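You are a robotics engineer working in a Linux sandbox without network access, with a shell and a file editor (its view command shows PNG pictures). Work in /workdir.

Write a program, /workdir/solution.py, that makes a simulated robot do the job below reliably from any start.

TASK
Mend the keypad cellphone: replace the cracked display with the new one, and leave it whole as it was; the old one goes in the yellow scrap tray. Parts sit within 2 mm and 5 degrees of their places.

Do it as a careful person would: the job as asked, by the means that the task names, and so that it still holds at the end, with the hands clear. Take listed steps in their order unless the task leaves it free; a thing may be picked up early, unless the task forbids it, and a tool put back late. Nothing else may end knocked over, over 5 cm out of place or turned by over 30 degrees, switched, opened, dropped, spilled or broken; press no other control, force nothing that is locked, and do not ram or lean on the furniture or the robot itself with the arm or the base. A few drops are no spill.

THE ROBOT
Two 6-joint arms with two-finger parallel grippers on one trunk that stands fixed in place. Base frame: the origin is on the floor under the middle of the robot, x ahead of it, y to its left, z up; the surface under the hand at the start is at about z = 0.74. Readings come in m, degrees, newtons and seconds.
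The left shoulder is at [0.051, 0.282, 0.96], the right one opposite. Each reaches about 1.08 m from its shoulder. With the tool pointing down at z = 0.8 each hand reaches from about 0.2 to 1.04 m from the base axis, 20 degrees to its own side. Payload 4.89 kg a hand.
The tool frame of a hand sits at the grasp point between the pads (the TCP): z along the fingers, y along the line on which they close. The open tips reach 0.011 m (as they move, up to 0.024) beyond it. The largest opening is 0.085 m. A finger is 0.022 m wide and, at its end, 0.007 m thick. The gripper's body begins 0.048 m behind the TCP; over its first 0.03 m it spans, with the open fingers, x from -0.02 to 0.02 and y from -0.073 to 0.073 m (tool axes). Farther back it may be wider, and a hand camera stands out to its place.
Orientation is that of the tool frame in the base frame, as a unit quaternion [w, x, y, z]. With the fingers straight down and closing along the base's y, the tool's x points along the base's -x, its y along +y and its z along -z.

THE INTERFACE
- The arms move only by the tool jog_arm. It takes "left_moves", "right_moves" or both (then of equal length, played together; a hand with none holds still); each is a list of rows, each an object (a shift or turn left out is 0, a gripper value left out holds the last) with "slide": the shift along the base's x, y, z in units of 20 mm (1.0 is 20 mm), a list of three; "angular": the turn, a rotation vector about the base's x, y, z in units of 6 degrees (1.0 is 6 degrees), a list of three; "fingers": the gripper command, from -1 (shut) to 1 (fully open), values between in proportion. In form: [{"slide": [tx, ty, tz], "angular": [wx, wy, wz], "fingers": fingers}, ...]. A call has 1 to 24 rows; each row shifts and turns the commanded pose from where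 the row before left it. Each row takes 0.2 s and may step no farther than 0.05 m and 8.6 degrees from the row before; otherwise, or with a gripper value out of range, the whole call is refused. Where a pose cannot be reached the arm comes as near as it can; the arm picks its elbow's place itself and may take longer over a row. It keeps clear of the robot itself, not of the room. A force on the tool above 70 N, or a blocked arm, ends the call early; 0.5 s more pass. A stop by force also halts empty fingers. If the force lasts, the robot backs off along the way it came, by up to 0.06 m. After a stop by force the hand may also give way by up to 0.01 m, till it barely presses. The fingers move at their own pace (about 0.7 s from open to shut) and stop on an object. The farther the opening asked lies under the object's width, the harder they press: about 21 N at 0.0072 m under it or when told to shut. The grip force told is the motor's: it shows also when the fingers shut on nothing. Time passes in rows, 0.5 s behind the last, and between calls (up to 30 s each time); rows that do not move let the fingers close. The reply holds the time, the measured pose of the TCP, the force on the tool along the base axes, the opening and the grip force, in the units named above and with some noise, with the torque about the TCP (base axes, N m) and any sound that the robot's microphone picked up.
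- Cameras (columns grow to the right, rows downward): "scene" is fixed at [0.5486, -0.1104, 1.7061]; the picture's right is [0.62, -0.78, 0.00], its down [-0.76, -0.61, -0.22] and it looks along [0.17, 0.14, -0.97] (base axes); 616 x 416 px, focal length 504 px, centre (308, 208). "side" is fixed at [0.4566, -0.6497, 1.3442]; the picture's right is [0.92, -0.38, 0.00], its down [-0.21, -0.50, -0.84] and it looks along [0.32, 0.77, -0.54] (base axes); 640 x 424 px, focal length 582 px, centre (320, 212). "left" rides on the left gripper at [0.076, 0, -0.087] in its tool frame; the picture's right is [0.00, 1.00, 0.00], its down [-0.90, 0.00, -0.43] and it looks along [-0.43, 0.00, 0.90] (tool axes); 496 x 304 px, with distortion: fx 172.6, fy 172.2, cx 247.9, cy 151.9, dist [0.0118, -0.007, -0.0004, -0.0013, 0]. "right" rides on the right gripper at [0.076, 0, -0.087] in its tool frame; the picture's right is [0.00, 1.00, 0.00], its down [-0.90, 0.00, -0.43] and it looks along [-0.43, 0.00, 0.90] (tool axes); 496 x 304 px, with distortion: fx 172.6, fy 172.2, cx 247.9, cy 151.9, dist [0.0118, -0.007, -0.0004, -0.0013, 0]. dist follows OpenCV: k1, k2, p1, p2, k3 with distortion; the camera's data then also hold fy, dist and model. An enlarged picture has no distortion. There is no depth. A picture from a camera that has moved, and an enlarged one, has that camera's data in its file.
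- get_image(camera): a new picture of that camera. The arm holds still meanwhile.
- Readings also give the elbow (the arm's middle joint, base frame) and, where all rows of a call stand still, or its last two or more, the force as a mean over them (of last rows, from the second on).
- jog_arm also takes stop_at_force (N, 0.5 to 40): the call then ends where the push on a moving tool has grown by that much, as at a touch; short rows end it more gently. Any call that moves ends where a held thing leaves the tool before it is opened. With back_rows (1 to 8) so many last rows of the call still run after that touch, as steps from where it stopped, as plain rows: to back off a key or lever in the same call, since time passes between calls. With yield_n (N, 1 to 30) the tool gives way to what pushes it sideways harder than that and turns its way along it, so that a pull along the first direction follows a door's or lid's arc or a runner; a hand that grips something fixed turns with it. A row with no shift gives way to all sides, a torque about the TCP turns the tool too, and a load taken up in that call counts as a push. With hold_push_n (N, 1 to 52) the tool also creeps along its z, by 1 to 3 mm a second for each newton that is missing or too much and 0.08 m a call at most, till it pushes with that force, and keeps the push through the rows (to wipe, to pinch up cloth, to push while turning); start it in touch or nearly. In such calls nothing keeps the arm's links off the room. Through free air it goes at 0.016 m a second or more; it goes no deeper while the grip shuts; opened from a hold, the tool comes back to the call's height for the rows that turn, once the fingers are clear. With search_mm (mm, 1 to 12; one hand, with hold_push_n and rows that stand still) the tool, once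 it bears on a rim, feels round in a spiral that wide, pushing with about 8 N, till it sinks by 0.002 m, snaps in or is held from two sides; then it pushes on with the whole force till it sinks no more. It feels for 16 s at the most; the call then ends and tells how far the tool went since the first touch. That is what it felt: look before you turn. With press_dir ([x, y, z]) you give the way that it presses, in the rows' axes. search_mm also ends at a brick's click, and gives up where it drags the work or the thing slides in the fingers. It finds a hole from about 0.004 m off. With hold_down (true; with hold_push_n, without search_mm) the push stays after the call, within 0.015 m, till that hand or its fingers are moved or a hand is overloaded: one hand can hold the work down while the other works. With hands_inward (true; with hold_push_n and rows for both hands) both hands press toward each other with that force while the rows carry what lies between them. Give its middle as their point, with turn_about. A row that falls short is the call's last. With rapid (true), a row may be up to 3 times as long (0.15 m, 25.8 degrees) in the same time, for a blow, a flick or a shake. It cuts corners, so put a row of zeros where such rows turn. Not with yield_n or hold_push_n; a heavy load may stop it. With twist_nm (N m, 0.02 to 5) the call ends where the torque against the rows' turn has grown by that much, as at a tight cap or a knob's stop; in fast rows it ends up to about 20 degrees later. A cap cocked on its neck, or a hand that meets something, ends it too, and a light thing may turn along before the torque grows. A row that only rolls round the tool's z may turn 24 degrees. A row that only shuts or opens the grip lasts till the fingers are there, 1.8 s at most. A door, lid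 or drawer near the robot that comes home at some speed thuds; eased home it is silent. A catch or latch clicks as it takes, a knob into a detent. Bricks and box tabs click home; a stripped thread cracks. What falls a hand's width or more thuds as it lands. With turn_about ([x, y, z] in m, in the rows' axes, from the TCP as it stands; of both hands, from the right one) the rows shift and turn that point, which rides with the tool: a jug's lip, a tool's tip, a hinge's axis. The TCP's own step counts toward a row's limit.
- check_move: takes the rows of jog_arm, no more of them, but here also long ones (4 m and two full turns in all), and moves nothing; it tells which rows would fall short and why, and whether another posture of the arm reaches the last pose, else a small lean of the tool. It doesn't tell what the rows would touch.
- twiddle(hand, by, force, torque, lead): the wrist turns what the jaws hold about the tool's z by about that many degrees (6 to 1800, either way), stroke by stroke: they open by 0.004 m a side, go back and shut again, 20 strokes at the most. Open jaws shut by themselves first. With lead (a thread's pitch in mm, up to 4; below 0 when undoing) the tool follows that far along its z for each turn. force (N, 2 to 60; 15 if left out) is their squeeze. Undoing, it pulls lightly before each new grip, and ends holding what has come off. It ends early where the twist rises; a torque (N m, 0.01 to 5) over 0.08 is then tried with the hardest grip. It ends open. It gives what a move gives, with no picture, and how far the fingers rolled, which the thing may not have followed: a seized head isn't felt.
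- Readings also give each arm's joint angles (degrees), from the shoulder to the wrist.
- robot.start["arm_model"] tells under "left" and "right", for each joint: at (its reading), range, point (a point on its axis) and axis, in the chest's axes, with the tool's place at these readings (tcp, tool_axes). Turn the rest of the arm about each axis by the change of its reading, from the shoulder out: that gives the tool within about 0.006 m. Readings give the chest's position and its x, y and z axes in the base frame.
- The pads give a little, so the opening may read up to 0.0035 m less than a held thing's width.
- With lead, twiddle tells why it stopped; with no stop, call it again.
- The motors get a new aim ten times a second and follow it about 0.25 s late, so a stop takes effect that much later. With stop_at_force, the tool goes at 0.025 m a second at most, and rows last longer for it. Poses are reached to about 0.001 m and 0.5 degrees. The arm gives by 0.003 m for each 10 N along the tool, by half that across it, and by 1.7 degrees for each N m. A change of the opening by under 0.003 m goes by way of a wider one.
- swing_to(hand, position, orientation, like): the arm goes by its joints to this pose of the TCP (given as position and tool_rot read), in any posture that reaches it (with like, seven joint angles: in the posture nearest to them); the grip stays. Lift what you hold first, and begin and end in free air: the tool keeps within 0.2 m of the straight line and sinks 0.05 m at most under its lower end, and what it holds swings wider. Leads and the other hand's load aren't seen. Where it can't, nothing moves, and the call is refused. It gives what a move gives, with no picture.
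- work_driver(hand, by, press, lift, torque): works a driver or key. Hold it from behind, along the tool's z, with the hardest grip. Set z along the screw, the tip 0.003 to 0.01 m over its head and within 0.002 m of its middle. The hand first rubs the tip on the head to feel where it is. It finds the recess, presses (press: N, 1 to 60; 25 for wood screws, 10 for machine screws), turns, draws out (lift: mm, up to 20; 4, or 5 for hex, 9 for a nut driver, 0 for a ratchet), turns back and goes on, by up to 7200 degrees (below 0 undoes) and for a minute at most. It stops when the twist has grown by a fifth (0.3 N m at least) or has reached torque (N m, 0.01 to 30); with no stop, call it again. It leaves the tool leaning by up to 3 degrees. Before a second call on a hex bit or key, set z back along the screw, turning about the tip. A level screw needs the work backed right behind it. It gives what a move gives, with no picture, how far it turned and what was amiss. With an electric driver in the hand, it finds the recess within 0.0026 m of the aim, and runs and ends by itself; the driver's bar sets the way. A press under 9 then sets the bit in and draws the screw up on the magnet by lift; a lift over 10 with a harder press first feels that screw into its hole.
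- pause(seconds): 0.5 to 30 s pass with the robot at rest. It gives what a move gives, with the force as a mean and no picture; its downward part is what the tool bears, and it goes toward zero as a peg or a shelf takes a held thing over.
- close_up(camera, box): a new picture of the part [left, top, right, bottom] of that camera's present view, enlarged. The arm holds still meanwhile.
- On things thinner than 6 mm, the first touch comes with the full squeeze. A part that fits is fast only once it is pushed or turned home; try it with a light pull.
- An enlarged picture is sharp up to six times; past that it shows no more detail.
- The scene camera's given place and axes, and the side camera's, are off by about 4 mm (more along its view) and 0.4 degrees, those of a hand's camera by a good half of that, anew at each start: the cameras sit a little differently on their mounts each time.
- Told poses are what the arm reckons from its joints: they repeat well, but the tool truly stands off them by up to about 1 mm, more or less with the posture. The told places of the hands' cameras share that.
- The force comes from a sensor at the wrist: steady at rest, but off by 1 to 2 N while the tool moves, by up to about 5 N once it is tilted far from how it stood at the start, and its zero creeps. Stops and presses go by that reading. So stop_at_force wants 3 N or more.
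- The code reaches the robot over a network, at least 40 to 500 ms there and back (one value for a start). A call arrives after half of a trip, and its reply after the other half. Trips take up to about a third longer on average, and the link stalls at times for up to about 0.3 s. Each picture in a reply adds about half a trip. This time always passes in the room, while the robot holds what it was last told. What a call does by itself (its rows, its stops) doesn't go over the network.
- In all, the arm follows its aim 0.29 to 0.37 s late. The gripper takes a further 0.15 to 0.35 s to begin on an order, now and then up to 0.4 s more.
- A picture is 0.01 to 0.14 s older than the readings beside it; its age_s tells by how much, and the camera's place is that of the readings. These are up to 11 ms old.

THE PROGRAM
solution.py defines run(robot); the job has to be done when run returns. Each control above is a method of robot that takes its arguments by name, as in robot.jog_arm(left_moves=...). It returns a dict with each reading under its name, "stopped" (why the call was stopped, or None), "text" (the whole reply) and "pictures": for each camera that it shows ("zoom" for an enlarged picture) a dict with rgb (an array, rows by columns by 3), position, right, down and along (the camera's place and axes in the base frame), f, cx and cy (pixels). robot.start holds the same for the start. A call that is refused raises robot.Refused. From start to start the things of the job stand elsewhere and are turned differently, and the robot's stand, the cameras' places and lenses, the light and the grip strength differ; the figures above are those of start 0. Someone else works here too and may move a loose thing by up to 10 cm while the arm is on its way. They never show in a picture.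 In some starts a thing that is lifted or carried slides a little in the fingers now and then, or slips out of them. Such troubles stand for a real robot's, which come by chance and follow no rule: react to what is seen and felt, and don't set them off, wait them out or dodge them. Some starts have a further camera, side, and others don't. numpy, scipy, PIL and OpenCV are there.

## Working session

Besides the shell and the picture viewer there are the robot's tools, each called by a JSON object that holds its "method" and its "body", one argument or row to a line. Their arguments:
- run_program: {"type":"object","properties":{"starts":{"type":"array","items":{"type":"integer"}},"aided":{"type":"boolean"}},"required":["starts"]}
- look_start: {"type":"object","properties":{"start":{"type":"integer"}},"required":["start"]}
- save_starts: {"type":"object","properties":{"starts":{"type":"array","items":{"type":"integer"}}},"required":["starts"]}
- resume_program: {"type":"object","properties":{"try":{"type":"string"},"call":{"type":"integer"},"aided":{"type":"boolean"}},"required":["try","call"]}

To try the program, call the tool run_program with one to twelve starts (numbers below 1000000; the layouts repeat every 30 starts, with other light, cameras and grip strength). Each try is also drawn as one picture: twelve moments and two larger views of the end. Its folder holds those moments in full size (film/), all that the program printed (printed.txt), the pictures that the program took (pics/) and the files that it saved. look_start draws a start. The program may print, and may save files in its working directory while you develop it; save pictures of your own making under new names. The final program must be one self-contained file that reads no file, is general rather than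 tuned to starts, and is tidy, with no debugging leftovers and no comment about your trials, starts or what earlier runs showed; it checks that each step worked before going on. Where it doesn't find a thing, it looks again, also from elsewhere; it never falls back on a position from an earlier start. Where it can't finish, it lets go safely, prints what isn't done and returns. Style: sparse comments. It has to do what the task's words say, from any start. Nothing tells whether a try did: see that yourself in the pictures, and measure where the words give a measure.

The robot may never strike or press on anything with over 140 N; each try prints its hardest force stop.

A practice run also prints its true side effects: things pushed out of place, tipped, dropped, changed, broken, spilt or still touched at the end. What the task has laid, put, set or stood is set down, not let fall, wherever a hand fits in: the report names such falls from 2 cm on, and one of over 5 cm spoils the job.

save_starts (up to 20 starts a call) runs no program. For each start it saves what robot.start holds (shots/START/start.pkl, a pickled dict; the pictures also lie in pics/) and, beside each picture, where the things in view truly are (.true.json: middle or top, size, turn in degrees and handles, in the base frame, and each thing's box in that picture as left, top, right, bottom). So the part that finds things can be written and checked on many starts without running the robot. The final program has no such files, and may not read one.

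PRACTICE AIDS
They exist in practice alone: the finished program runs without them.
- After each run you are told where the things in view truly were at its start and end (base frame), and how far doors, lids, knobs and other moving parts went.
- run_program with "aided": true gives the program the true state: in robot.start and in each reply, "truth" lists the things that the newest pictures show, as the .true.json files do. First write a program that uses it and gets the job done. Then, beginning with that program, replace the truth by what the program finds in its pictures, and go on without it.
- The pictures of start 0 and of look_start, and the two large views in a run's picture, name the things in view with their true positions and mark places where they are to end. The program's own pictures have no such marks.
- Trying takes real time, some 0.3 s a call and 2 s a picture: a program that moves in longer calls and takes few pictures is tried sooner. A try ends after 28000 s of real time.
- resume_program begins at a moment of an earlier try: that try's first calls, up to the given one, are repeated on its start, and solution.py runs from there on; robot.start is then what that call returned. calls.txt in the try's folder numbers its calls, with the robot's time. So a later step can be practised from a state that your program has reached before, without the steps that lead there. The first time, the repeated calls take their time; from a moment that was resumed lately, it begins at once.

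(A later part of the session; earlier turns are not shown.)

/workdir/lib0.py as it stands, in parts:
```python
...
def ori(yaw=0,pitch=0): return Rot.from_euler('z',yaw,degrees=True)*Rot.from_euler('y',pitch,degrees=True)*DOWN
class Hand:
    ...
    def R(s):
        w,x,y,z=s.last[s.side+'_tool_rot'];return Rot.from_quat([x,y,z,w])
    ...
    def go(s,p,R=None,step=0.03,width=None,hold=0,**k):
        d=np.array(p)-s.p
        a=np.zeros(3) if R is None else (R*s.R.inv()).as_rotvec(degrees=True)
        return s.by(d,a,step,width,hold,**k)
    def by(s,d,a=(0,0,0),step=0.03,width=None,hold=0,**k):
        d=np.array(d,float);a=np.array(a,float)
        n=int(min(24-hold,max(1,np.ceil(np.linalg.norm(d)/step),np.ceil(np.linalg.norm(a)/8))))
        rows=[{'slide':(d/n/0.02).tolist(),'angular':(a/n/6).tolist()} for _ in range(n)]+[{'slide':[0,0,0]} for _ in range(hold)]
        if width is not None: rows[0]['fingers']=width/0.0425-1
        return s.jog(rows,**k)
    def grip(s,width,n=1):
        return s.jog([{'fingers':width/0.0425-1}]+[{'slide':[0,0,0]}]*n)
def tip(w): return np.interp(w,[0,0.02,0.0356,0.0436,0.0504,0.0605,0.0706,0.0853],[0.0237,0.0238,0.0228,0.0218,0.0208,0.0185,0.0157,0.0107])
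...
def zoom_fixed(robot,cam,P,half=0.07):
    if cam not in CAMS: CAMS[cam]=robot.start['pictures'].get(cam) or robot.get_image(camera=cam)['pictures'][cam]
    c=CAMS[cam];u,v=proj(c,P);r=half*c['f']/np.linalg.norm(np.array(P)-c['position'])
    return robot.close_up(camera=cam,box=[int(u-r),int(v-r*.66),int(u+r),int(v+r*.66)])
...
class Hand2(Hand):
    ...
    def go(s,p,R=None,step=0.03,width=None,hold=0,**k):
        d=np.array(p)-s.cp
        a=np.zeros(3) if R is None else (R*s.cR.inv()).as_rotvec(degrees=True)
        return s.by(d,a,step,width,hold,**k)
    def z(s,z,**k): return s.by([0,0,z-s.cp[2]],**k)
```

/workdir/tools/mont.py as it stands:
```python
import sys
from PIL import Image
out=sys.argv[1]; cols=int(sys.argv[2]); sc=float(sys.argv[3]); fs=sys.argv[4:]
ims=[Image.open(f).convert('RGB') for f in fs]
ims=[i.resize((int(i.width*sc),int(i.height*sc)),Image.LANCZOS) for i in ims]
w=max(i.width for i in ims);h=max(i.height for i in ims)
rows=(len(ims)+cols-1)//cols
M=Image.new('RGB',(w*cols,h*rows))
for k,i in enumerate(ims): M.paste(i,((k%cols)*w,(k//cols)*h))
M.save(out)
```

```bash
cd /workdir && cat runs/008_start0/printed.txt | sed 's/tq \[[^]]*\]//; s/  */ /g' | head -75; python3 tools/mont.py pics/m1.png 3 1.0 runs/008_start0/pics/*zoom.png
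```

```text
PICK fascia
 t 3.3 p [0.7549 0.024 0.8197] e [-0.1 -1. -0.3] r [0.11 0.11 0. ] f [0. 0.2 0.2] w 0.0583 0.2 []
 t 5.5 p [0.7551 0.0242 0.7959] e [ 0.1 -0.8 -0.5] r [0. 0. 0.] f [0.1 0. 0.2] w 0.0583 0.0 []
 t 7.1 p [0.7551 0.0243 0.796 ] e [ 0.1 -0.7 -0.4] r [0.11 0. 0. ] f [0.1 0.4 0.9] w 0.05 19.4 []
 t 9.1 p [0.7554 0.0244 0.8016] e [ 0.4 -0.6 -0.8] r [0. 0. 0.] f [-0.3 -0.1 -0.7] w 0.05 19.1 ['heard: pop']
 t 10.2 p [0.7553 0.0244 0.8193] e [ 0.3 -0.6 -0.7] r [0. 0. 0.] f [ 0.1 -0.1 -0.5] w 0.05 19.2 []
PUT fascia
 t 11.8 p [ 0.7552 -0.0799 0.8202] e [0.2 0.1 0.2] r [0. 0. 0.] f [ 0.2 0. -0.3] w 0.05 18.8 []
 t 14.0 p [ 0.7556 -0.0804 0.7768] e [ 0.6 -0.4 -0.6] r [0. 0. 0.] f [ 0. -0.3 -0.2] w 0.05 19.6 []
 t 17.8 p [ 0.7557 -0.0804 0.7689] e [ 0.7 -0.4 0. ] r [0. 0. 0.] f [-0.2 -0.4 0.3] w 0.05 18.8 stopped in row 16 (left hand): the force on the tool changed []
 t 20.0 p [ 0.7558 -0.0804 0.769 ] e [ 0.8 -0.4 0.1] r [0. 0. 0.] f [-0.3 -0.5 -0.1] w 0.0583 0.0 []
 t 22.0 p [ 0.7555 -0.0803 0.8203] e [ 0.5 -0.3 0.3] r [0. 0. 0.] f [-0.2 -0.2 -0.3] w 0.0583 0.0 []
 TRUE {'name': 'phone fascia', 'centre': [0.756, -0.08, 0.75], 'size': [0.05, 0.116, 0.009], 'yaw': -90.0, 'tilt': 0, 'foot_top_z': [0.746, 0.755]}
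 TRUE {'name': 'clamped keypad phone', 'centre': [0.762, 0.025, 0.761], 'size': [0.1, 0.171, 0.03], 'yaw': -90.0, 'tilt': 0, 'foot_top_z': [0.746, 0.776]}
PICK bracket
 t 23.8 p [0.781 0.0244 0.8202] e [ 0. -0.6 0.2] r [-0.11 0. 0. ] f [ 0.2 -0.5 -0.2] w 0.0515 0.1 []
 t 26.0 p [0.7814 0.0247 0.7976] e [ 0.4 -0.3 0.2] r [0. 0. 0.] f [-0.1 0.2 0.4] w 0.0515 0.0 []
 t 27.8 p [0.7814 0.0246 0.7976] e [ 0.4 -0.4 0.2] r [0. 0. 0.] f [ 0.3 -0.2 0.3] w 0.0428 18.0 []
 t 29.7 p [0.7811 0.0248 0.8031] e [ 0.1 -0.2 -0.3] r [0. 0. 0.] f [-0.1 -0.2 -0.3] w 0.0428 17.9 []
 t 30.9 p [0.7813 0.0249 0.8202] e [ 0.3 -0.1 0.2] r [0. 0. 0.] f [ 0. -0.5 -0.2] w 0.0428 18.2 []
PUT bracket
 t 33.1 p [0.81 0.2199 0.82 ] e [ 0. -0.1 0. ] r [0. 0. 0.] f [-0.4 -0.3 0.1] w 0.0428 18.0 []
 t 35.2 p [0.8097 0.22 0.7778] e [-0.3 0. 0.4] r [0. 0. 0.] f [0.5 0. 0.2] w 0.0428 17.9 []
 t 38.6 p [0.8098 0.2197 0.7698] e [-0.2 -0.3 0. ] r [0. 0.11 0. ] f [-0.3 -0.2 0.7] w 0.0428 18.3 stopped in row 13 (left hand): the force on the tool changed []
 t 40.2 p [0.8099 0.2197 0.7698] e [-0.1 -0.3 0. ] r [0. 0. 0.] f [ 0.1 -0.4 0. ] w 0.0511 0.1 []
 t 42.1 p [0.8096 0.2198 0.8204] e [-0.4 -0.2 0.4] r [0. 0. 0.] f [ 0.5 -0.3 -0.6] w 0.0511 0.2 []
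 TRUE {'name': 'display bracket', 'centre': [0.809, 0.22, 0.749], 'size': [0.043, 0.055, 0.005], 'yaw': -90.0, 'tilt': 0, 'foot_top_z': [0.746, 0.751]}
 TRUE {'name': 'clamped keypad phone', 'centre': [0.762, 0.025, 0.761], 'size': [0.1, 0.171, 0.03], 'yaw': -90.0, 'tilt': 0, 'foot_top_z': [0.746, 0.776]}
PICK cracked
 t 44.6 p [0.7816 0.0246 0.8197] e [ 0.6 -0.4 -0.3] r [0.11 0. 0. ] f [-0.4 -0.2 -0.3] w 0.0432 0.0 []
 t 46.7 p [0.7812 0.0247 0.7979] e [ 0.2 -0.3 0.1] r [0. 0. 0.] f [0.2 0. 0.2] w 0.0432 0.0 []
 t 48.5 p [0.7812 0.0248 0.798 ] e [ 0.2 -0.2 0.2] r [0. 0. 0.] f [0. 0. 0.3] w 0.0349 17.8 []
 t 50.5 p [0.7813 0.0245 0.8043] e [ 0.3 -0.5 0.5] r [0. 0. 0.] f [-0.3 0.1 -0.3] w 0.0349 18.8 []
 t 51.6 p [0.7812 0.0247 0.8202] e [ 0.2 -0.3 0.2] r [0. 0. 0.] f [ 0.4 0.1 -0.3] w 0.0349 18.5 []
PUT cracked
 t 53.9 p [ 0.7553 -0.179 0.8204] e [ 0.3 -1. 0.4] r [0. 0. 0.] f [-0.3 0.1 0. ] w 0.0349 19.3 []
 t 55.9 p [ 0.7552 -0.1786 0.782 ] e [ 0.2 -0.6 0.2] r [0. 0. 0.] f [-0.3 0.1 0.1] w 0.0349 18.2 []
 t 59.7 p [ 0.755 -0.1786 0.774 ] e [ 0. -0.6 0. ] r [0. 0. 0.] f [0.6 0. 0.4] w 0.0349 18.5 stopped in row 15 (left hand): the force on the tool changed []
 t 61.2 p [ 0.755 -0.1786 0.774 ] e [ 0. -0.6 0. ] r [0. 0. 0.] f [ 0.4 -0.2 0.3] w 0.0432 0.0 []
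 t 63.0 p [ 0.7554 -0.1789 0.8198] e [ 0.4 -0.9 -0.2] r [0. 0. 0.] f [-0.1 -0.2 -0.4] w 0.0432 0.0 []
 TRUE {'name': 'cracked display', 'centre': [0.755, -0.178, 0.752], 'size': [0.035, 0.047, 0.004], 'yaw': -90.0, 'tilt': 0, 'foot_top_z': [0.75, 0.754]}
 TRUE {'name': 'clamped keypad phone', 'centre': [0.762, 0.025, 0.761], 'size': [0.1, 0.171, 0.03], 'yaw': -90.0, 'tilt': 0, 'foot_top_z': [0.746, 0.776]}
 t 65.5 p [0.8004 0.0244 0.8203] e [ 0.4 -0.6 0.3] r [-0.11 0. 0. ] f [0. 0. 0.] w 0.0432 0.0 []
PICK new
 t 67.7 p [0.7203 0.145 0.8199] e [ 0.3 0. -0.1] r [-0.11 -0.11 0. ] f [ 0.1 -0.3 -0.1] w 0.0432 0.1 []
 t 70.7 p [0.72 0.1448 0.7778] e [ 0. -0.2 -0. ] r [0. 0. 0.] f [-0.2 -0.3 0.4] w 0.0432 0.0 []
 t 72.3 p [0.72 0.1448 0.7777] e [ 0. -0.2 -0.1] r [0. 0. 0.] f [ 0. -0.1 0.1] w 0.0349 18.9 []
 t 74.2 p [0.72 0.1449 0.7832] e [ 0. -0.1 -0.6] r [0. 0.11 0. ] f [-0.1 -0.1 -0.8] w 0.0349 19.0 []
 t 75.8 p [0.7202 0.1447 0.8196] e [ 0.2 -0.3 -0.4] r [0. 0. 0.] f [-0.3 0. -0.6] w 0.0349 18.9 []
PUT new
 t 77.9 p [0.7809 0.0251 0.8197] e [-0.1 0.1 -0.3] r [0. 0.11 0. ] f [-0.6 0.4 0.1] w 0.0349 19.3 []
 t 79.4 p [0.7814 0.0244 0.8059] e [ 0.4 -0.6 0.1] r [0. 0. 0.] f [0.1 0. 0.3] w 0.0349 18.7 []
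 t 83.1 p [0.7813 0.0243 0.7978] e [ 0.3 -0.7 0. ] r [0. 0. 0.] f [ 0.4 -0.1 0.7] w 0.0349 18.8 stopped in row 15 (left hand): the force on the tool changed []
 t 84.4 p [0.7813 0.0242 0.7977] e [ 0.3 -0.8 0.9] r [-0.11 0. 0. ] f [0.4 0.1 2.8] w 0.0349 18.4 []
 t 85.8 p [0.7813 0.0242 0.7977] e [ 0.3 -0.8 1.9] r [-0.11 0. 0. ] f [-0.4 0.4 4.9] w 0.0349 19.0 []
 t 88.8 p [0.7812 0.0243 0.7977] e [ 0.2 -0.7 1.9] r [0. 0.11 0. ] f [0.3 0. 0.2] w 0.0432 0.1 []
 t 90.1 p [0.7813 0.0244 0.8208] e [ 0.3 -0.6 0.8] r [0. 0. 0.] f [ 0.1 0. -0.2] w 0.0432 0.1 []
 TRUE {'name': 'new display', 'centre': [0.781, 0.025, 0.776], 'size': [0.035, 0.047, 0.004], 'yaw': -90.0, 'tilt': 0, 'foot_top_z': [0.774, 0.778]}
 TRUE {'name': 'clamped keypad phone', 'centre': [0.763, 0.025, 0.761], 'size': [0.1, 0.171, 0.03], 'yaw': -90.0, 'tilt': 0, 'foot_top_z': [0.746, 0.776]}
PICK bracket
 t 92.9 p [0.8097 0.2199 0.8204] e [-0.3 -0.1 0.4] r [-0.11 0.11 0. ] f [ 0.1 -0.7 0.5] w 0.0511 0.0 []
 t 96.3 p [0.8103 0.2199 0.7691] e [ 0.3 -0.1 -0.3] r [0. 0.11 0. ] f [ 0. -0.3 0.2] w 0.0511 0.1 []
 t 97.8 p [0.8103 0.2199 0.7691] e [ 0.3 -0.1 -0.3] r [0. 0.11 0. ] f [ 0.2 -0.4 0.2] w 0.0428 18.8 []
 t 99.8 p [0.8104 0.2198 0.7756] e [ 0.4 -0.2 0.2] r [0. 0.11 0. ] f [ 0. 0.1 -0.2] w 0.0428 18.5 []
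 t 101.6 p [0.8098 0.2198 0.8204] e [-0.2 -0.2 0.4] r [0. 0.11 0. ] f [ 0.2 -0.2 -0.7] w 0.0428 19.1 []
PUT bracket
 t 103.7 p [0.7811 0.0247 0.8193] e [ 0.1 -0.3 -0.7] r [0. 0.11 0. ] f [-0.1 0.3 -0.2] w 0.0428 18.8 []
 t 105.3 p [0.7812 0.0247 0.8054] e [ 0.2 -0.3 0. ] r [0. 0. 0.] f [ 0.1 -0.3 -0.1] w 0.0428 18.6 []
 t 108.7 p [0.7814 0.0248 0.7972] e [ 0.4 -0.2 0. ] r [0. 0. 0.] f [-0.1 -0.1 1. ] w 0.0428 18.4 stopped in row 14 (left hand): the force on the tool changed []
 t 110.1 p [0.7814 0.0248 0.7971] e [ 0.4 -0.2 0.9] r [-0.11 0. 0. ] f [0. 0.4 2.7] w 0.0428 18.5 []
 t 111.5 p [0.7814 0.0248 0.7971] e [ 0.4 -0.2 1.9] r [-0.11 0. 0. ] f [-1. 0.7 4.8] w 0.0428 19.0 []
 t 113.2 p [0.7814 0.0248 0.7971] e [ 0.4 -0.2 1.9] r [0. 0. 0.] f [-0.3 0. 0.3] w 0.0511 0.0 []
 t 114.6 p [0.7813 0.0248 0.8198] e [ 0.3 -0.2 -0.2] r [0. 0. 0.] f [ 0. -0.2 -0.4] w 0.0511 0.1 []
 TRUE {'name': 'display bracket', 'centre': [0.781, 0.025, 0.777], 'size': [0.043, 0.055, 0.005], 'yaw': -90.0, 'tilt': 0, 'foot_top_z': [0.774, 0.779]}
 TRUE {'name': 'clamped keypad phone', 'centre': [0.763, 0.025, 0.761], 'size': [0.1, 0.171, 0.03], 'yaw': -90.0, 'tilt': 0, 'foot_top_z': [0.746, 0.776]}
```

View /workdir/pics/m1.png

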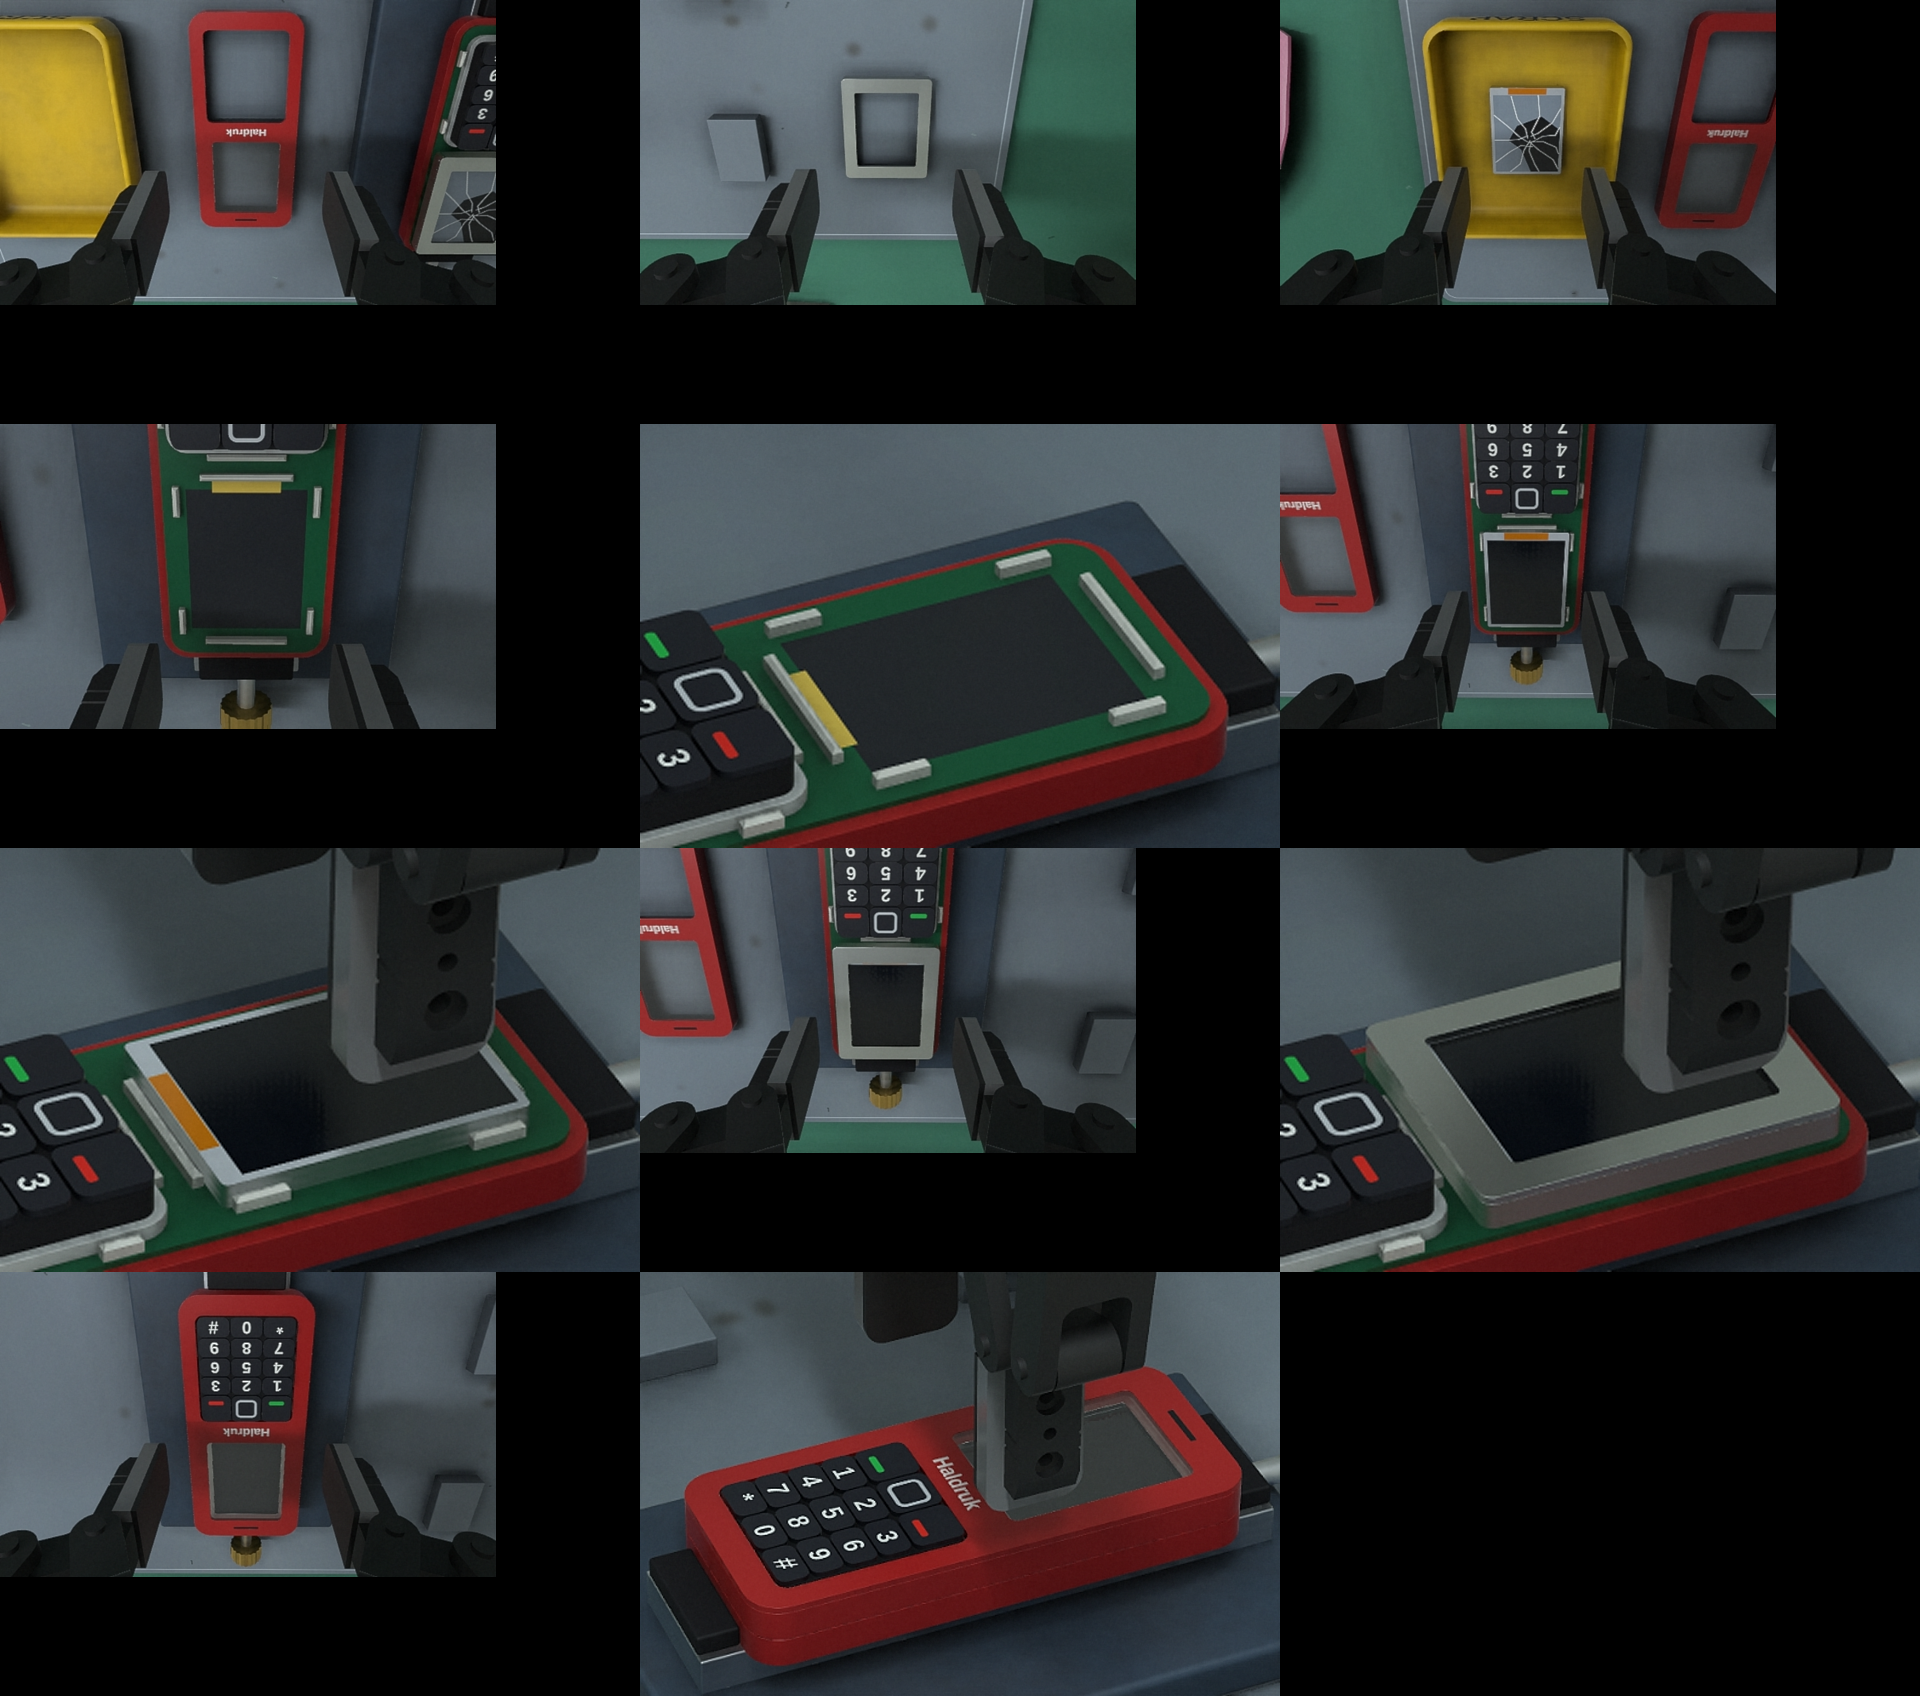

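```bash
cd /workdir && cat lib0.py > solution.py; cat >> solution.py <<'E'
import builtins
LOG=open('log.txt','w')
def print(*a): builtins.print(*a,file=LOG,flush=True)
def run(robot):
    h=Hand2(robot,'left');T={};shots=[]
    def upd(r):
        for t in r.get('truth',[]):
            if 'cloth' in t['name'] or 'centre' not in t: continue
            o=T.get(t['name'])
            if o and (np.abs(np.subtract(o['centre'],t['centre'])).max()>0.0015 or abs(o['yaw']-t['yaw'])>0.9): print('   MOVED',t['name'],o['centre'],t['centre'],t['yaw'],t['tilt'])
            T[t['name']]=t
    upd(robot.start)
    def shot(tag,box=None):
        r=robot.close_up(camera='left',box=box) if box else robot.get_image(camera='left')
        upd(r)
        shots.append(dict(tag=tag,pic=list(r['pictures'].values())[0],p=h.p,R=h.R.as_matrix(),w=h.w,truth=dict(T)))
        pickle.dump(shots,open('shots.pkl','wb'))
    BIG=[118,80,378,239];SM=[168,110,328,208]
    def pose(n): return np.array(T[n]['centre']),T[n]['yaw']+90
    def pick(name,up,w):
        print('PICK',name)
        for i in range(3):
            c,a=pose(name)
            h.go([c[0],c[1],0.82],ori(a),width=w+0.008,hold=1)
            shot('hover '+name,BIG if w>0.045 else SM)
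            if np.linalg.norm(pose(name)[0]-c)<0.002: break
        h.z(T[name]['foot_top_z'][0]+up+tip(w),step=0.005,hold=2)
        h.grip(w-0.01)
        shot('grip '+name,BIG if w>0.045 else SM)
        h.by([0,0,0.006],step=0.001)
        h.z(0.815,step=0.01)
    def put(name,c,a,ztip,w,press=0):
        print('PUT',name)
        h.go([c[0],c[1],0.815],ori(a),hold=1)
        shot('held '+name,BIG if w>0.045 else SM)
        print('   INHAND',pose(name)[0]-h.p,pose(name)[1]-a,T[name]['tilt'])
        if h.w<w-0.005:
            h.z(0.9,width=0.085);shot('lost');zoom_fixed(robot,'side',pose(name)[0],0.1);raise SystemExit
        h.z(ztip+tip(w)+0.006,step=0.01,hold=2)
        h.by([0,0,-0.010],step=0.0007,stop_at_force=3)
        if press: h.by([0,0,-0.001*press],hold=2)
        h.grip(w+0.008)
        h.z(0.82,step=0.01,hold=1)
        shot('put '+name,BIG if w>0.045 else SM)
    c,a=pose('phone fascia')
    h.go([c[0],c[1],0.90],ori(),hold=2);shot('over')
    shot('cal',[158,70,338,180])
    shot('fingers',[138,130,358,265])
    h.z(0.82,hold=2);shot('cal',BIG)
    for a in (-60,60):
        h.go(h.cp,ori(a),hold=2);shot('cal',BIG)
    h.go([c[0],c[1]-0.1,0.82],ori(),hold=2)
    h.z(0.785,hold=2);shot('fingers',[138,130,358,265])
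    h.z(0.776,width=0.035,hold=4)
    h.by([0,0,-0.012],step=0.0007,stop_at_force=3)
    h.z(0.82)
    def site(dx,dy):
        c,a=pose('clamped keypad phone');return c+Rot.from_euler('z',a,degrees=True).apply([dx-0.0075,dy,0]),a
    pick('phone fascia',0.0025,0.05)
    put('phone fascia',*site(0,-0.105),0.7485,0.05)
    pick('display bracket',0.0015,0.043)
    put('display bracket',*site(0.055,0.195),0.7475,0.043)
    pick('cracked display',0.001,0.035)
    put('cracked display',*pose('yellow scrap tray'),0.751,0.035)
    c,a=site(0.026,0);h.go([c[0],c[1],0.82],ori(a),hold=2);shot('pocket',SM);shot('pocket',BIG)
    h.z(0.9,hold=1);shot('over');h.z(0.82)
    pick('new display',0.001,0.035)
    put('new display',*site(0.026,0),0.775,0.035,1)
    pick('display bracket',0.0015,0.043)
    put('display bracket',*site(0.026,0),0.7755,0.043,1)
    c,a=site(0,0);h.go([c[0],c[1],0.82],ori(a),hold=2);shot('open',BIG)
    pick('phone fascia',0.0025,0.05)
    put('phone fascia',*site(0,0),0.7755,0.05,4)
    h.z(0.9)
E
cp solution.py aided1.py
```

```text
(no output)
```

{"method": "run_program", "body": {
  "starts": [1,3,4,6,9,13,19,22],
  "aided": true
}}

```text
start 1: the program ran to its end; ended at 153 s after 112 calls; force stops 0; side effects: none; picture: runs/009_start1/film.png
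truly, at the start (base frame, m): keypad middle [0.727, 0.025, 0.778], turned -90.0 degrees; new display middle [0.72, 0.145, 0.756], turned -90.0 degrees; display bracket middle [0.781, 0.025, 0.777], turned -90.0 degrees; phone fascia middle [0.755, 0.025, 0.777], turned -90.0 degrees; cracked display middle [0.781, 0.025, 0.776], turned -90.0 degrees; scrap top [0.755, -0.178, 0.75], turned -90.0 degrees; yellow scrap tray middle [0.755, -0.178, 0.757], turned -90.0 degrees; pink polishing cloth middle [0.74, -0.394, 0.758], its own corners [[0.743, -0.475, 0.741], [0.679, -0.381, 0.741], [0.708, -0.283, 0.752], [0.785, -0.447, 0.741]], 38% lying open; yellow screen cloth middle [0.734, 0.471, 0.76], its own corners [[0.772, 0.464, 0.741], [0.722, 0.553, 0.741], [0.692, 0.41, 0.745], [0.742, 0.353, 0.742]], 22% lying open; clamped keypad phone middle [0.763, 0.025, 0.761], turned -90.0 degrees; grey repair mat middle [0.765, 0.025, 0.747], turned -90.0 degrees
truly, at the end (base frame, m): keypad middle [0.727, 0.025, 0.778], turned -90.0 degrees; new display middle [0.781, 0.025, 0.776], turned -90.0 degrees; display bracket middle [0.781, 0.025, 0.777], turned -90.0 degrees; phone fascia middle [0.755, 0.025, 0.779], turned -90.0 degrees; cracked display middle [0.755, -0.178, 0.752], turned -90.0 degrees; scrap top [0.755, -0.178, 0.75], turned -90.0 degrees; clamped keypad phone middle [0.762, 0.025, 0.761], turned -90.0 degrees; grey repair mat middle [0.765, 0.025, 0.747], turned -90.0 degrees; yellow scrap tray middle [0.755, -0.178, 0.757], turned -90.0 degrees; display change leaflet middle [1.037, 0.133, 0.873], turned -86.0 degrees; pink polishing cloth middle [0.74, -0.394, 0.758], its own corners [[0.743, -0.475, 0.741], [0.679, -0.381, 0.741], [0.708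, -0.283, 0.752], [0.785, -0.447, 0.741]], 38% lying open

start 3: the program ran to its end; ended at 132 s after 76 calls; force stops 0; side effects: none; picture: runs/009_start3/film.png
truly, at the start (base frame, m): keypad middle [0.727, -0.025, 0.778], turned -90.0 degrees; new display middle [0.72, 0.095, 0.756], turned -90.0 degrees; display bracket middle [0.781, -0.025, 0.777], turned -90.0 degrees; phone fascia middle [0.755, -0.025, 0.777], turned -90.0 degrees; cracked display middle [0.781, -0.025, 0.776], turned -90.0 degrees; scrap top [0.755, -0.228, 0.75], turned -90.0 degrees; yellow scrap tray middle [0.755, -0.228, 0.757], turned -90.0 degrees; pink polishing cloth middle [0.74, -0.444, 0.758], its own corners [[0.743, -0.525, 0.741], [0.679, -0.431, 0.741], [0.708, -0.333, 0.752], [0.785, -0.497, 0.741]], 38% lying open; clamped keypad phone middle [0.763, -0.025, 0.761], turned -90.0 degrees; grey repair mat middle [0.765, -0.025, 0.747], turned -90.0 degrees; yellow screen cloth middle [0.734, 0.421, 0.76], its own corners [[0.772, 0.414, 0.741], [0.722, 0.503, 0.741], [0.692, 0.36, 0.745], [0.742, 0.303, 0.742]], 22% lying open
truly, at the end (base frame, m): keypad middle [0.727, -0.025, 0.778], turned -90.0 degrees; new display middle [0.72, 0.095, 0.756], turned -90.0 degrees; display bracket middle [0.81, 0.17, 0.749], turned -90.0 degrees; phone fascia middle [0.755, -0.13, 0.75], turned -90.0 degrees; cracked display middle [0.759, -0.175, 0.759], turned -90.0 degrees; scrap top [0.755, -0.228, 0.75], turned -90.0 degrees; clamped keypad phone middle [0.763, -0.025, 0.761], turned -90.0 degrees; grey repair mat middle [0.765, -0.025, 0.747], turned -90.0 degrees; display change leaflet middle [1.025, -0.033, 0.873], turned -84.0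 degrees; yellow scrap tray middle [0.755, -0.228, 0.757], turned -90.0 degrees; pink polishing cloth middle [0.74, -0.444, 0.758], its own corners [[0.743, -0.525, 0.741], [0.679, -0.431, 0.741], [0.708, -0.333, 0.752], [0.785, -0.497, 0.741]], 38% lying open; yellow screen cloth middle [0.734, 0.421, 0.76], its own corners [[0.772, 0.414, 0.741], [0.722, 0.503, 0.741], [0.692, 0.36, 0.745], [0.742, 0.303, 0.742]], 22% lying open

start 4: the program ran to its end; ended at 153 s after 112 calls; force stops 0; side effects: none; picture: runs/009_start4/film.png
truly, at the start (base frame, m): keypad middle [0.576, 0.075, 0.778], turned -90.0 degrees; new display middle [0.57, 0.195, 0.756], turned -90.0 degrees; display bracket middle [0.631, 0.075, 0.777], turned -90.0 degrees; phone fascia middle [0.605, 0.075, 0.777], turned -90.0 degrees; cracked display middle [0.631, 0.075, 0.776], turned -90.0 degrees; scrap top [0.605, -0.128, 0.75], turned -90.0 degrees; pink polishing cloth middle [0.59, -0.344, 0.758], its own corners [[0.593, -0.424, 0.741], [0.53, -0.33, 0.741], [0.559, -0.233, 0.752], [0.635, -0.397, 0.741]], 38% lying open; purple lens cloth middle [0.793, -0.41, 0.754], its own corners [[0.819, -0.376, 0.741], [0.78, -0.296, 0.741], [0.655, -0.399, 0.757], [0.773, -0.461, 0.741]], 44% lying open; yellow scrap tray middle [0.605, -0.128, 0.757], turned -90.0 degrees; yellow screen cloth middle [0.584, 0.521, 0.76], its own corners [[0.621, 0.514, 0.741], [0.571, 0.603, 0.741], [0.541, 0.46, 0.745], [0.592, 0.403, 0.742]], 22% lying open; orange dusting cloth middle [0.829, 0.515, 0.757], its own corners [[0.801, 0.442, 0.752], [0.756, 0.506, 0.741], [0.793, 0.639, 0.744], [0.948, 0.529, 0.741]], 37% lying open; display change leaflet middle [0.882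, 0.115, 0.873], turned -91.0 degrees; clamped keypad phone middle [0.612, 0.075, 0.761], turned -90.0 degrees
truly, at the end (base frame, m): keypad middle [0.576, 0.075, 0.778], turned -90.0 degrees; new display middle [0.631, 0.075, 0.776], turned -90.0 degrees; display bracket middle [0.631, 0.075, 0.777], turned -90.0 degrees; phone fascia middle [0.605, 0.075, 0.777], turned -90.0 degrees; cracked display middle [0.605, -0.128, 0.752], turned -90.0 degrees; scrap top [0.605, -0.128, 0.75], turned -90.0 degrees; clamped keypad phone middle [0.612, 0.075, 0.761], turned -90.0 degrees; grey repair mat middle [0.615, 0.075, 0.747], turned -90.0 degrees; yellow scrap tray middle [0.605, -0.128, 0.757], turned -90.0 degrees; pink polishing cloth middle [0.59, -0.344, 0.758], its own corners [[0.593, -0.424, 0.741], [0.53, -0.33, 0.741], [0.559, -0.233, 0.752], [0.635, -0.397, 0.741]], 38% lying open; purple lens cloth middle [0.793, -0.41, 0.754], its own corners [[0.819, -0.376, 0.741], [0.78, -0.296, 0.741], [0.655, -0.399, 0.757], [0.773, -0.461, 0.741]], 44% lying open; display change leaflet middle [0.882, 0.115, 0.873], turned -91.0 degrees

start 6: the program ran to its end; ended at 169 s after 112 calls; force stops 0; side effects: none; picture: runs/009_start6/film.png
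truly, at the start (base frame, m): keypad middle [0.727, 0.125, 0.778], turned -90.0 degrees; new display middle [0.72, 0.245, 0.756], turned -90.0 degrees; display bracket middle [0.781, 0.125, 0.777], turned -90.0 degrees; phone fascia middle [0.755, 0.125, 0.777], turned -90.0 degrees; cracked display middle [0.781, 0.125, 0.776], turned -90.0 degrees; scrap top [0.755, -0.078, 0.75], turned -90.0 degrees; yellow scrap tray middle [0.755, -0.078, 0.757], turned -90.0 degrees; pink polishing cloth middle [0.74, -0.294, 0.758], its own corners [[0.743, -0.375, 0.741], [0.679, -0.281, 0.741], [0.708, -0.183, 0.752], [0.785, -0.347, 0.741]], 38% lying open; yellow screen cloth middle [0.734, 0.571, 0.76], its own corners [[0.772, 0.564, 0.741], [0.722, 0.653, 0.741], [0.692, 0.51, 0.745], [0.742, 0.453, 0.742]], 22% lying open; clamped keypad phone middle [0.763, 0.125, 0.761], turned -90.0 degrees; grey repair mat middle [0.765, 0.125, 0.747], turned -90.0 degrees
truly, at the end (base frame, m): keypad middle [0.727, 0.125, 0.778], turned -90.0 degrees; new display middle [0.781, 0.125, 0.776], turned -90.0 degrees; display bracket middle [0.781, 0.125, 0.777], turned -90.0 degrees; phone fascia middle [0.755, 0.125, 0.777], turned -90.0 degrees; cracked display middle [0.755, -0.078, 0.752], turned -90.0 degrees; scrap top [0.755, -0.078, 0.75], turned -90.0 degrees; clamped keypad phone middle [0.763, 0.125, 0.761], turned -90.0 degrees; grey repair mat middle [0.765, 0.125, 0.747], turned -90.0 degrees; yellow scrap tray middle [0.755, -0.078, 0.757], turned -90.0 degrees; display change leaflet middle [1.024, 0.181, 0.873], turned -96.0 degrees; pink polishing cloth middle [0.74, -0.294, 0.758], its own corners [[0.743, -0.375, 0.741], [0.679, -0.281, 0.741], [0.708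, -0.183, 0.752], [0.785, -0.347, 0.741]], 38% lying open

start 9: the program ran to its end; ended at 126 s after 76 calls; force stops 0; side effects: none; picture: runs/009_start9/film.png
truly, at the start (base frame, m): keypad middle [0.577, 0.125, 0.778], turned -90.0 degrees; new display middle [0.57, 0.245, 0.756], turned -90.0 degrees; display bracket middle [0.631, 0.125, 0.777], turned -90.0 degrees; phone fascia middle [0.605, 0.125, 0.777], turned -90.0 degrees; cracked display middle [0.631, 0.125, 0.776], turned -90.0 degrees; scrap top [0.605, -0.078, 0.75], turned -90.0 degrees; yellow scrap tray middle [0.605, -0.078, 0.757], turned -90.0 degrees; pink polishing cloth middle [0.59, -0.294, 0.758], its own corners [[0.593, -0.375, 0.741], [0.529, -0.281, 0.741], [0.558, -0.183, 0.752], [0.635, -0.347, 0.741]], 38% lying open; clamped keypad phone middle [0.613, 0.125, 0.761], turned -90.0 degrees; grey repair mat middle [0.615, 0.125, 0.747], turned -90.0 degrees; yellow screen cloth middle [0.584, 0.571, 0.76], its own corners [[0.622, 0.564, 0.741], [0.572, 0.653, 0.741], [0.542, 0.51, 0.745], [0.592, 0.453, 0.742]], 22% lying open; display change leaflet middle [0.883, 0.011, 0.873], turned -96.0 degrees; orange dusting cloth middle [0.829, 0.564, 0.757], its own corners [[0.801, 0.491, 0.752], [0.756, 0.555, 0.741], [0.793, 0.689, 0.744], [0.948, 0.578, 0.741]], 37% lying open; purple lens cloth middle [0.793, -0.36, 0.754], its own corners [[0.819, -0.326, 0.741], [0.78, -0.246, 0.741], [0.655, -0.35, 0.757], [0.773, -0.411, 0.741]], 44% lying open
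truly, at the end (base frame, m): keypad middle [0.576, 0.125, 0.778], turned -90.0 degrees; new display middle [0.57, 0.245, 0.756], turned -90.0 degrees; display bracket middle [0.66, 0.32, 0.749], turned -90.0 degrees; phone fascia middle [0.606, 0.02, 0.75], turned -90.0 degrees; cracked display middle [0.616, 0.012, 0.757], turned -90.0 degrees; scrap top [0.605, -0.078, 0.75], turned -90.0 degrees; clamped keypad phone middle [0.612, 0.125, 0.761], turned -90.0 degrees; grey repair mat middle [0.615, 0.125, 0.747], turned -90.0 degrees; yellow scrap tray middle [0.605, -0.078, 0.757], turned -90.0 degrees; pink polishing cloth middle [0.59, -0.294, 0.758], its own corners [[0.593, -0.375, 0.741], [0.529, -0.281, 0.741], [0.558, -0.183, 0.752], [0.635, -0.347, 0.741]], 38% lying open; display change leaflet middle [0.883, 0.011, 0.873], turned -96.0 degrees; yellow screen cloth middle [0.584, 0.571, 0.76], its own corners [[0.622, 0.564, 0.741], [0.572, 0.653, 0.741], [0.542, 0.51, 0.745], [0.592, 0.453, 0.742]], 22% lying open; orange dusting cloth middle [0.829, 0.564, 0.757], its own corners [[0.801, 0.491, 0.752], [0.756, 0.555, 0.741], [0.793, 0.689, 0.744], [0.948, 0.578, 0.741]], 37% lying open; purple lens cloth middle [0.793, -0.36, 0.754], its own corners [[0.819, -0.326, 0.741], [0.78, -0.246, 0.741], [0.655, -0.35, 0.757], [0.773, -0.411, 0.741]], 44% lying open

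start 13: the program ran to its end; ended at 164 s after 112 calls; force stops 0; side effects: none; picture: runs/009_start13/film.png
truly, at the start (base frame, m): keypad middle [0.577, 0.025, 0.778], turned -90.0 degrees; new display middle [0.57, 0.145, 0.756], turned -90.0 degrees; display bracket middle [0.631, 0.025, 0.777], turned -90.0 degrees; phone fascia middle [0.605, 0.025, 0.777], turned -90.0 degrees; cracked display middle [0.631, 0.025, 0.776], turned -90.0 degrees; scrap top [0.605, -0.178, 0.75], turned -90.0 degrees; pink polishing cloth middle [0.59, -0.394, 0.758], its own corners [[0.593, -0.475, 0.741], [0.529, -0.381, 0.741], [0.558, -0.283, 0.752], [0.635, -0.447, 0.741]], 38% lying open; yellow scrap tray middle [0.605, -0.178, 0.757], turned -90.0 degrees; clamped keypad phone middle [0.613, 0.025, 0.761], turned -90.0 degrees; grey repair mat middle [0.615, 0.025, 0.747], turned -90.0 degrees; yellow screen cloth middle [0.584, 0.471, 0.76], its own corners [[0.622, 0.464, 0.741], [0.572, 0.553, 0.741], [0.542, 0.41, 0.745], [0.592, 0.353, 0.742]], 22% lying open; purple lens cloth middle [0.793, -0.46, 0.754], its own corners [[0.819, -0.426, 0.741], [0.78, -0.346, 0.741], [0.655, -0.45, 0.757], [0.773, -0.511, 0.741]], 44% lying open
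truly, at the end (base frame, m): keypad middle [0.576, 0.025, 0.778], turned -90.0 degrees; new display middle [0.631, 0.025, 0.776], turned -90.0 degrees; display bracket middle [0.632, 0.025, 0.778], turned -90.0 degrees; phone fascia middle [0.605, 0.025, 0.779], turned -90.0 degrees; cracked display middle [0.606, -0.178, 0.752], turned -90.0 degrees; scrap top [0.605, -0.178, 0.75], turned -90.0 degrees; clamped keypad phone middle [0.613, 0.025, 0.761], turned -90.0 degrees; grey repair mat middle [0.615, 0.025, 0.747], turned -90.0 degrees; yellow scrap tray middle [0.605, -0.178, 0.757], turned -90.0 degrees; display change leaflet middle [0.887, -0.011, 0.873], turned -96.0 degrees; pink polishing cloth middle [0.59, -0.394, 0.758], its own corners [[0.593, -0.475, 0.741], [0.529, -0.381, 0.741], [0.558, -0.283, 0.752], [0.635, -0.447, 0.741]], 38% lying open; purple lens cloth middle [0.793, -0.46, 0.754], its own corners [[0.819, -0.426, 0.741], [0.78, -0.346, 0.741], [0.655, -0.45, 0.757], [0.773, -0.511, 0.741]], 44% lying open

start 19: the program ran to its end; ended at 80 s after 56 calls; force stops 0; side effects: none; picture: runs/009_start19/film.png
truly, at the start (base frame, m): keypad middle [0.577, -0.025, 0.778], turned -90.0 degrees; new display middle [0.57, 0.095, 0.756], turned -90.0 degrees; display bracket middle [0.631, -0.025, 0.777], turned -90.0 degrees; phone fascia middle [0.605, -0.025, 0.777], turned -90.0 degrees; cracked display middle [0.631, -0.025, 0.776], turned -90.0 degrees; scrap top [0.605, -0.228, 0.75], turned -90.0 degrees; pink polishing cloth middle [0.59, -0.444, 0.758], its own corners [[0.593, -0.524, 0.741], [0.53, -0.43, 0.741], [0.559, -0.333, 0.752], [0.635, -0.497, 0.741]], 38% lying open; clamped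 keypad phone middle [0.613, -0.025, 0.761], turned -90.0 degrees; purple lens cloth middle [0.793, -0.51, 0.754], its own corners [[0.819, -0.476, 0.741], [0.78, -0.396, 0.741], [0.655, -0.499, 0.757], [0.773, -0.561, 0.741]], 44% lying open; grey repair mat middle [0.615, -0.025, 0.747], turned -90.0 degrees; yellow scrap tray middle [0.605, -0.228, 0.757], turned -90.0 degrees; yellow screen cloth middle [0.584, 0.421, 0.76], its own corners [[0.622, 0.414, 0.741], [0.572, 0.503, 0.741], [0.541, 0.36, 0.745], [0.592, 0.303, 0.742]], 22% lying open; display change leaflet middle [0.862, -0.134, 0.873], turned -91.0 degrees; orange dusting cloth middle [0.829, 0.415, 0.757], its own corners [[0.801, 0.342, 0.752], [0.756, 0.406, 0.741], [0.793, 0.539, 0.744], [0.948, 0.429, 0.741]], 37% lying open
truly, at the end (base frame, m): keypad middle [0.577, -0.025, 0.778], turned -90.0 degrees; new display middle [0.57, 0.095, 0.756], turned -90.0 degrees; display bracket middle [0.66, 0.17, 0.749], turned -90.0 degrees; phone fascia middle [0.605, -0.13, 0.75], turned -90.0 degrees; cracked display middle [0.631, -0.025, 0.776], turned -90.0 degrees; scrap top [0.605, -0.228, 0.75], turned -90.0 degrees; yellow scrap tray middle [0.605, -0.228, 0.757], turned -90.0 degrees; clamped keypad phone middle [0.613, -0.025, 0.761], turned -90.0 degrees; pink polishing cloth middle [0.59, -0.444, 0.758], its own corners [[0.593, -0.524, 0.741], [0.53, -0.43, 0.741], [0.559, -0.333, 0.752], [0.635, -0.497, 0.741]], 38% lying open; grey repair mat middle [0.615, -0.025, 0.747], turned -90.0 degrees; display change leaflet middle [0.862, -0.134, 0.873], turned -91.0 degrees; purple lens cloth middle [0.793, -0.51, 0.754], its own corners [[0.819, -0.476, 0.741], [0.78, -0.396, 0.741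], [0.655, -0.499, 0.757], [0.773, -0.561, 0.741]], 44% lying open

start 22: the program ran to its end; ended at 205 s after 112 calls; force stops 0; side effects: none; picture: runs/009_start22/film.png
truly, at the start (base frame, m): keypad middle [0.727, 0.075, 0.778], turned -90.0 degrees; new display middle [0.72, 0.195, 0.756], turned -90.0 degrees; display bracket middle [0.781, 0.075, 0.777], turned -90.0 degrees; phone fascia middle [0.755, 0.075, 0.777], turned -90.0 degrees; cracked display middle [0.781, 0.075, 0.776], turned -90.0 degrees; scrap top [0.755, -0.128, 0.75], turned -90.0 degrees; yellow scrap tray middle [0.755, -0.128, 0.757], turned -90.0 degrees; pink polishing cloth middle [0.74, -0.344, 0.758], its own corners [[0.743, -0.425, 0.741], [0.679, -0.331, 0.741], [0.708, -0.233, 0.752], [0.785, -0.397, 0.741]], 38% lying open; clamped keypad phone middle [0.763, 0.075, 0.761], turned -90.0 degrees; grey repair mat middle [0.765, 0.075, 0.747], turned -90.0 degrees; yellow screen cloth middle [0.734, 0.521, 0.76], its own corners [[0.772, 0.514, 0.741], [0.722, 0.603, 0.741], [0.692, 0.46, 0.745], [0.742, 0.403, 0.742]], 22% lying open
truly, at the end (base frame, m): keypad middle [0.727, 0.075, 0.778], turned -90.0 degrees; new display middle [0.781, 0.075, 0.776], turned -90.0 degrees; display bracket middle [0.781, 0.075, 0.777], turned -90.0 degrees; phone fascia middle [0.755, 0.075, 0.777], turned -90.0 degrees; cracked display middle [0.755, -0.128, 0.752], turned -90.0 degrees; scrap top [0.755, -0.128, 0.75], turned -90.0 degrees; clamped keypad phone middle [0.763, 0.075, 0.761], turned -90.0 degrees; grey repair mat middle [0.765, 0.075, 0.747], turned -90.0 degrees; yellow scrap tray middle [0.755, -0.128, 0.757], turned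 -90.0 degrees; display change leaflet middle [1.051, 0.155, 0.873], turned -91.0 degrees; pink polishing cloth middle [0.74, -0.344, 0.758], its own corners [[0.743, -0.425, 0.741], [0.679, -0.331, 0.741], [0.708, -0.233, 0.752], [0.785, -0.397, 0.741]], 38% lying open
```

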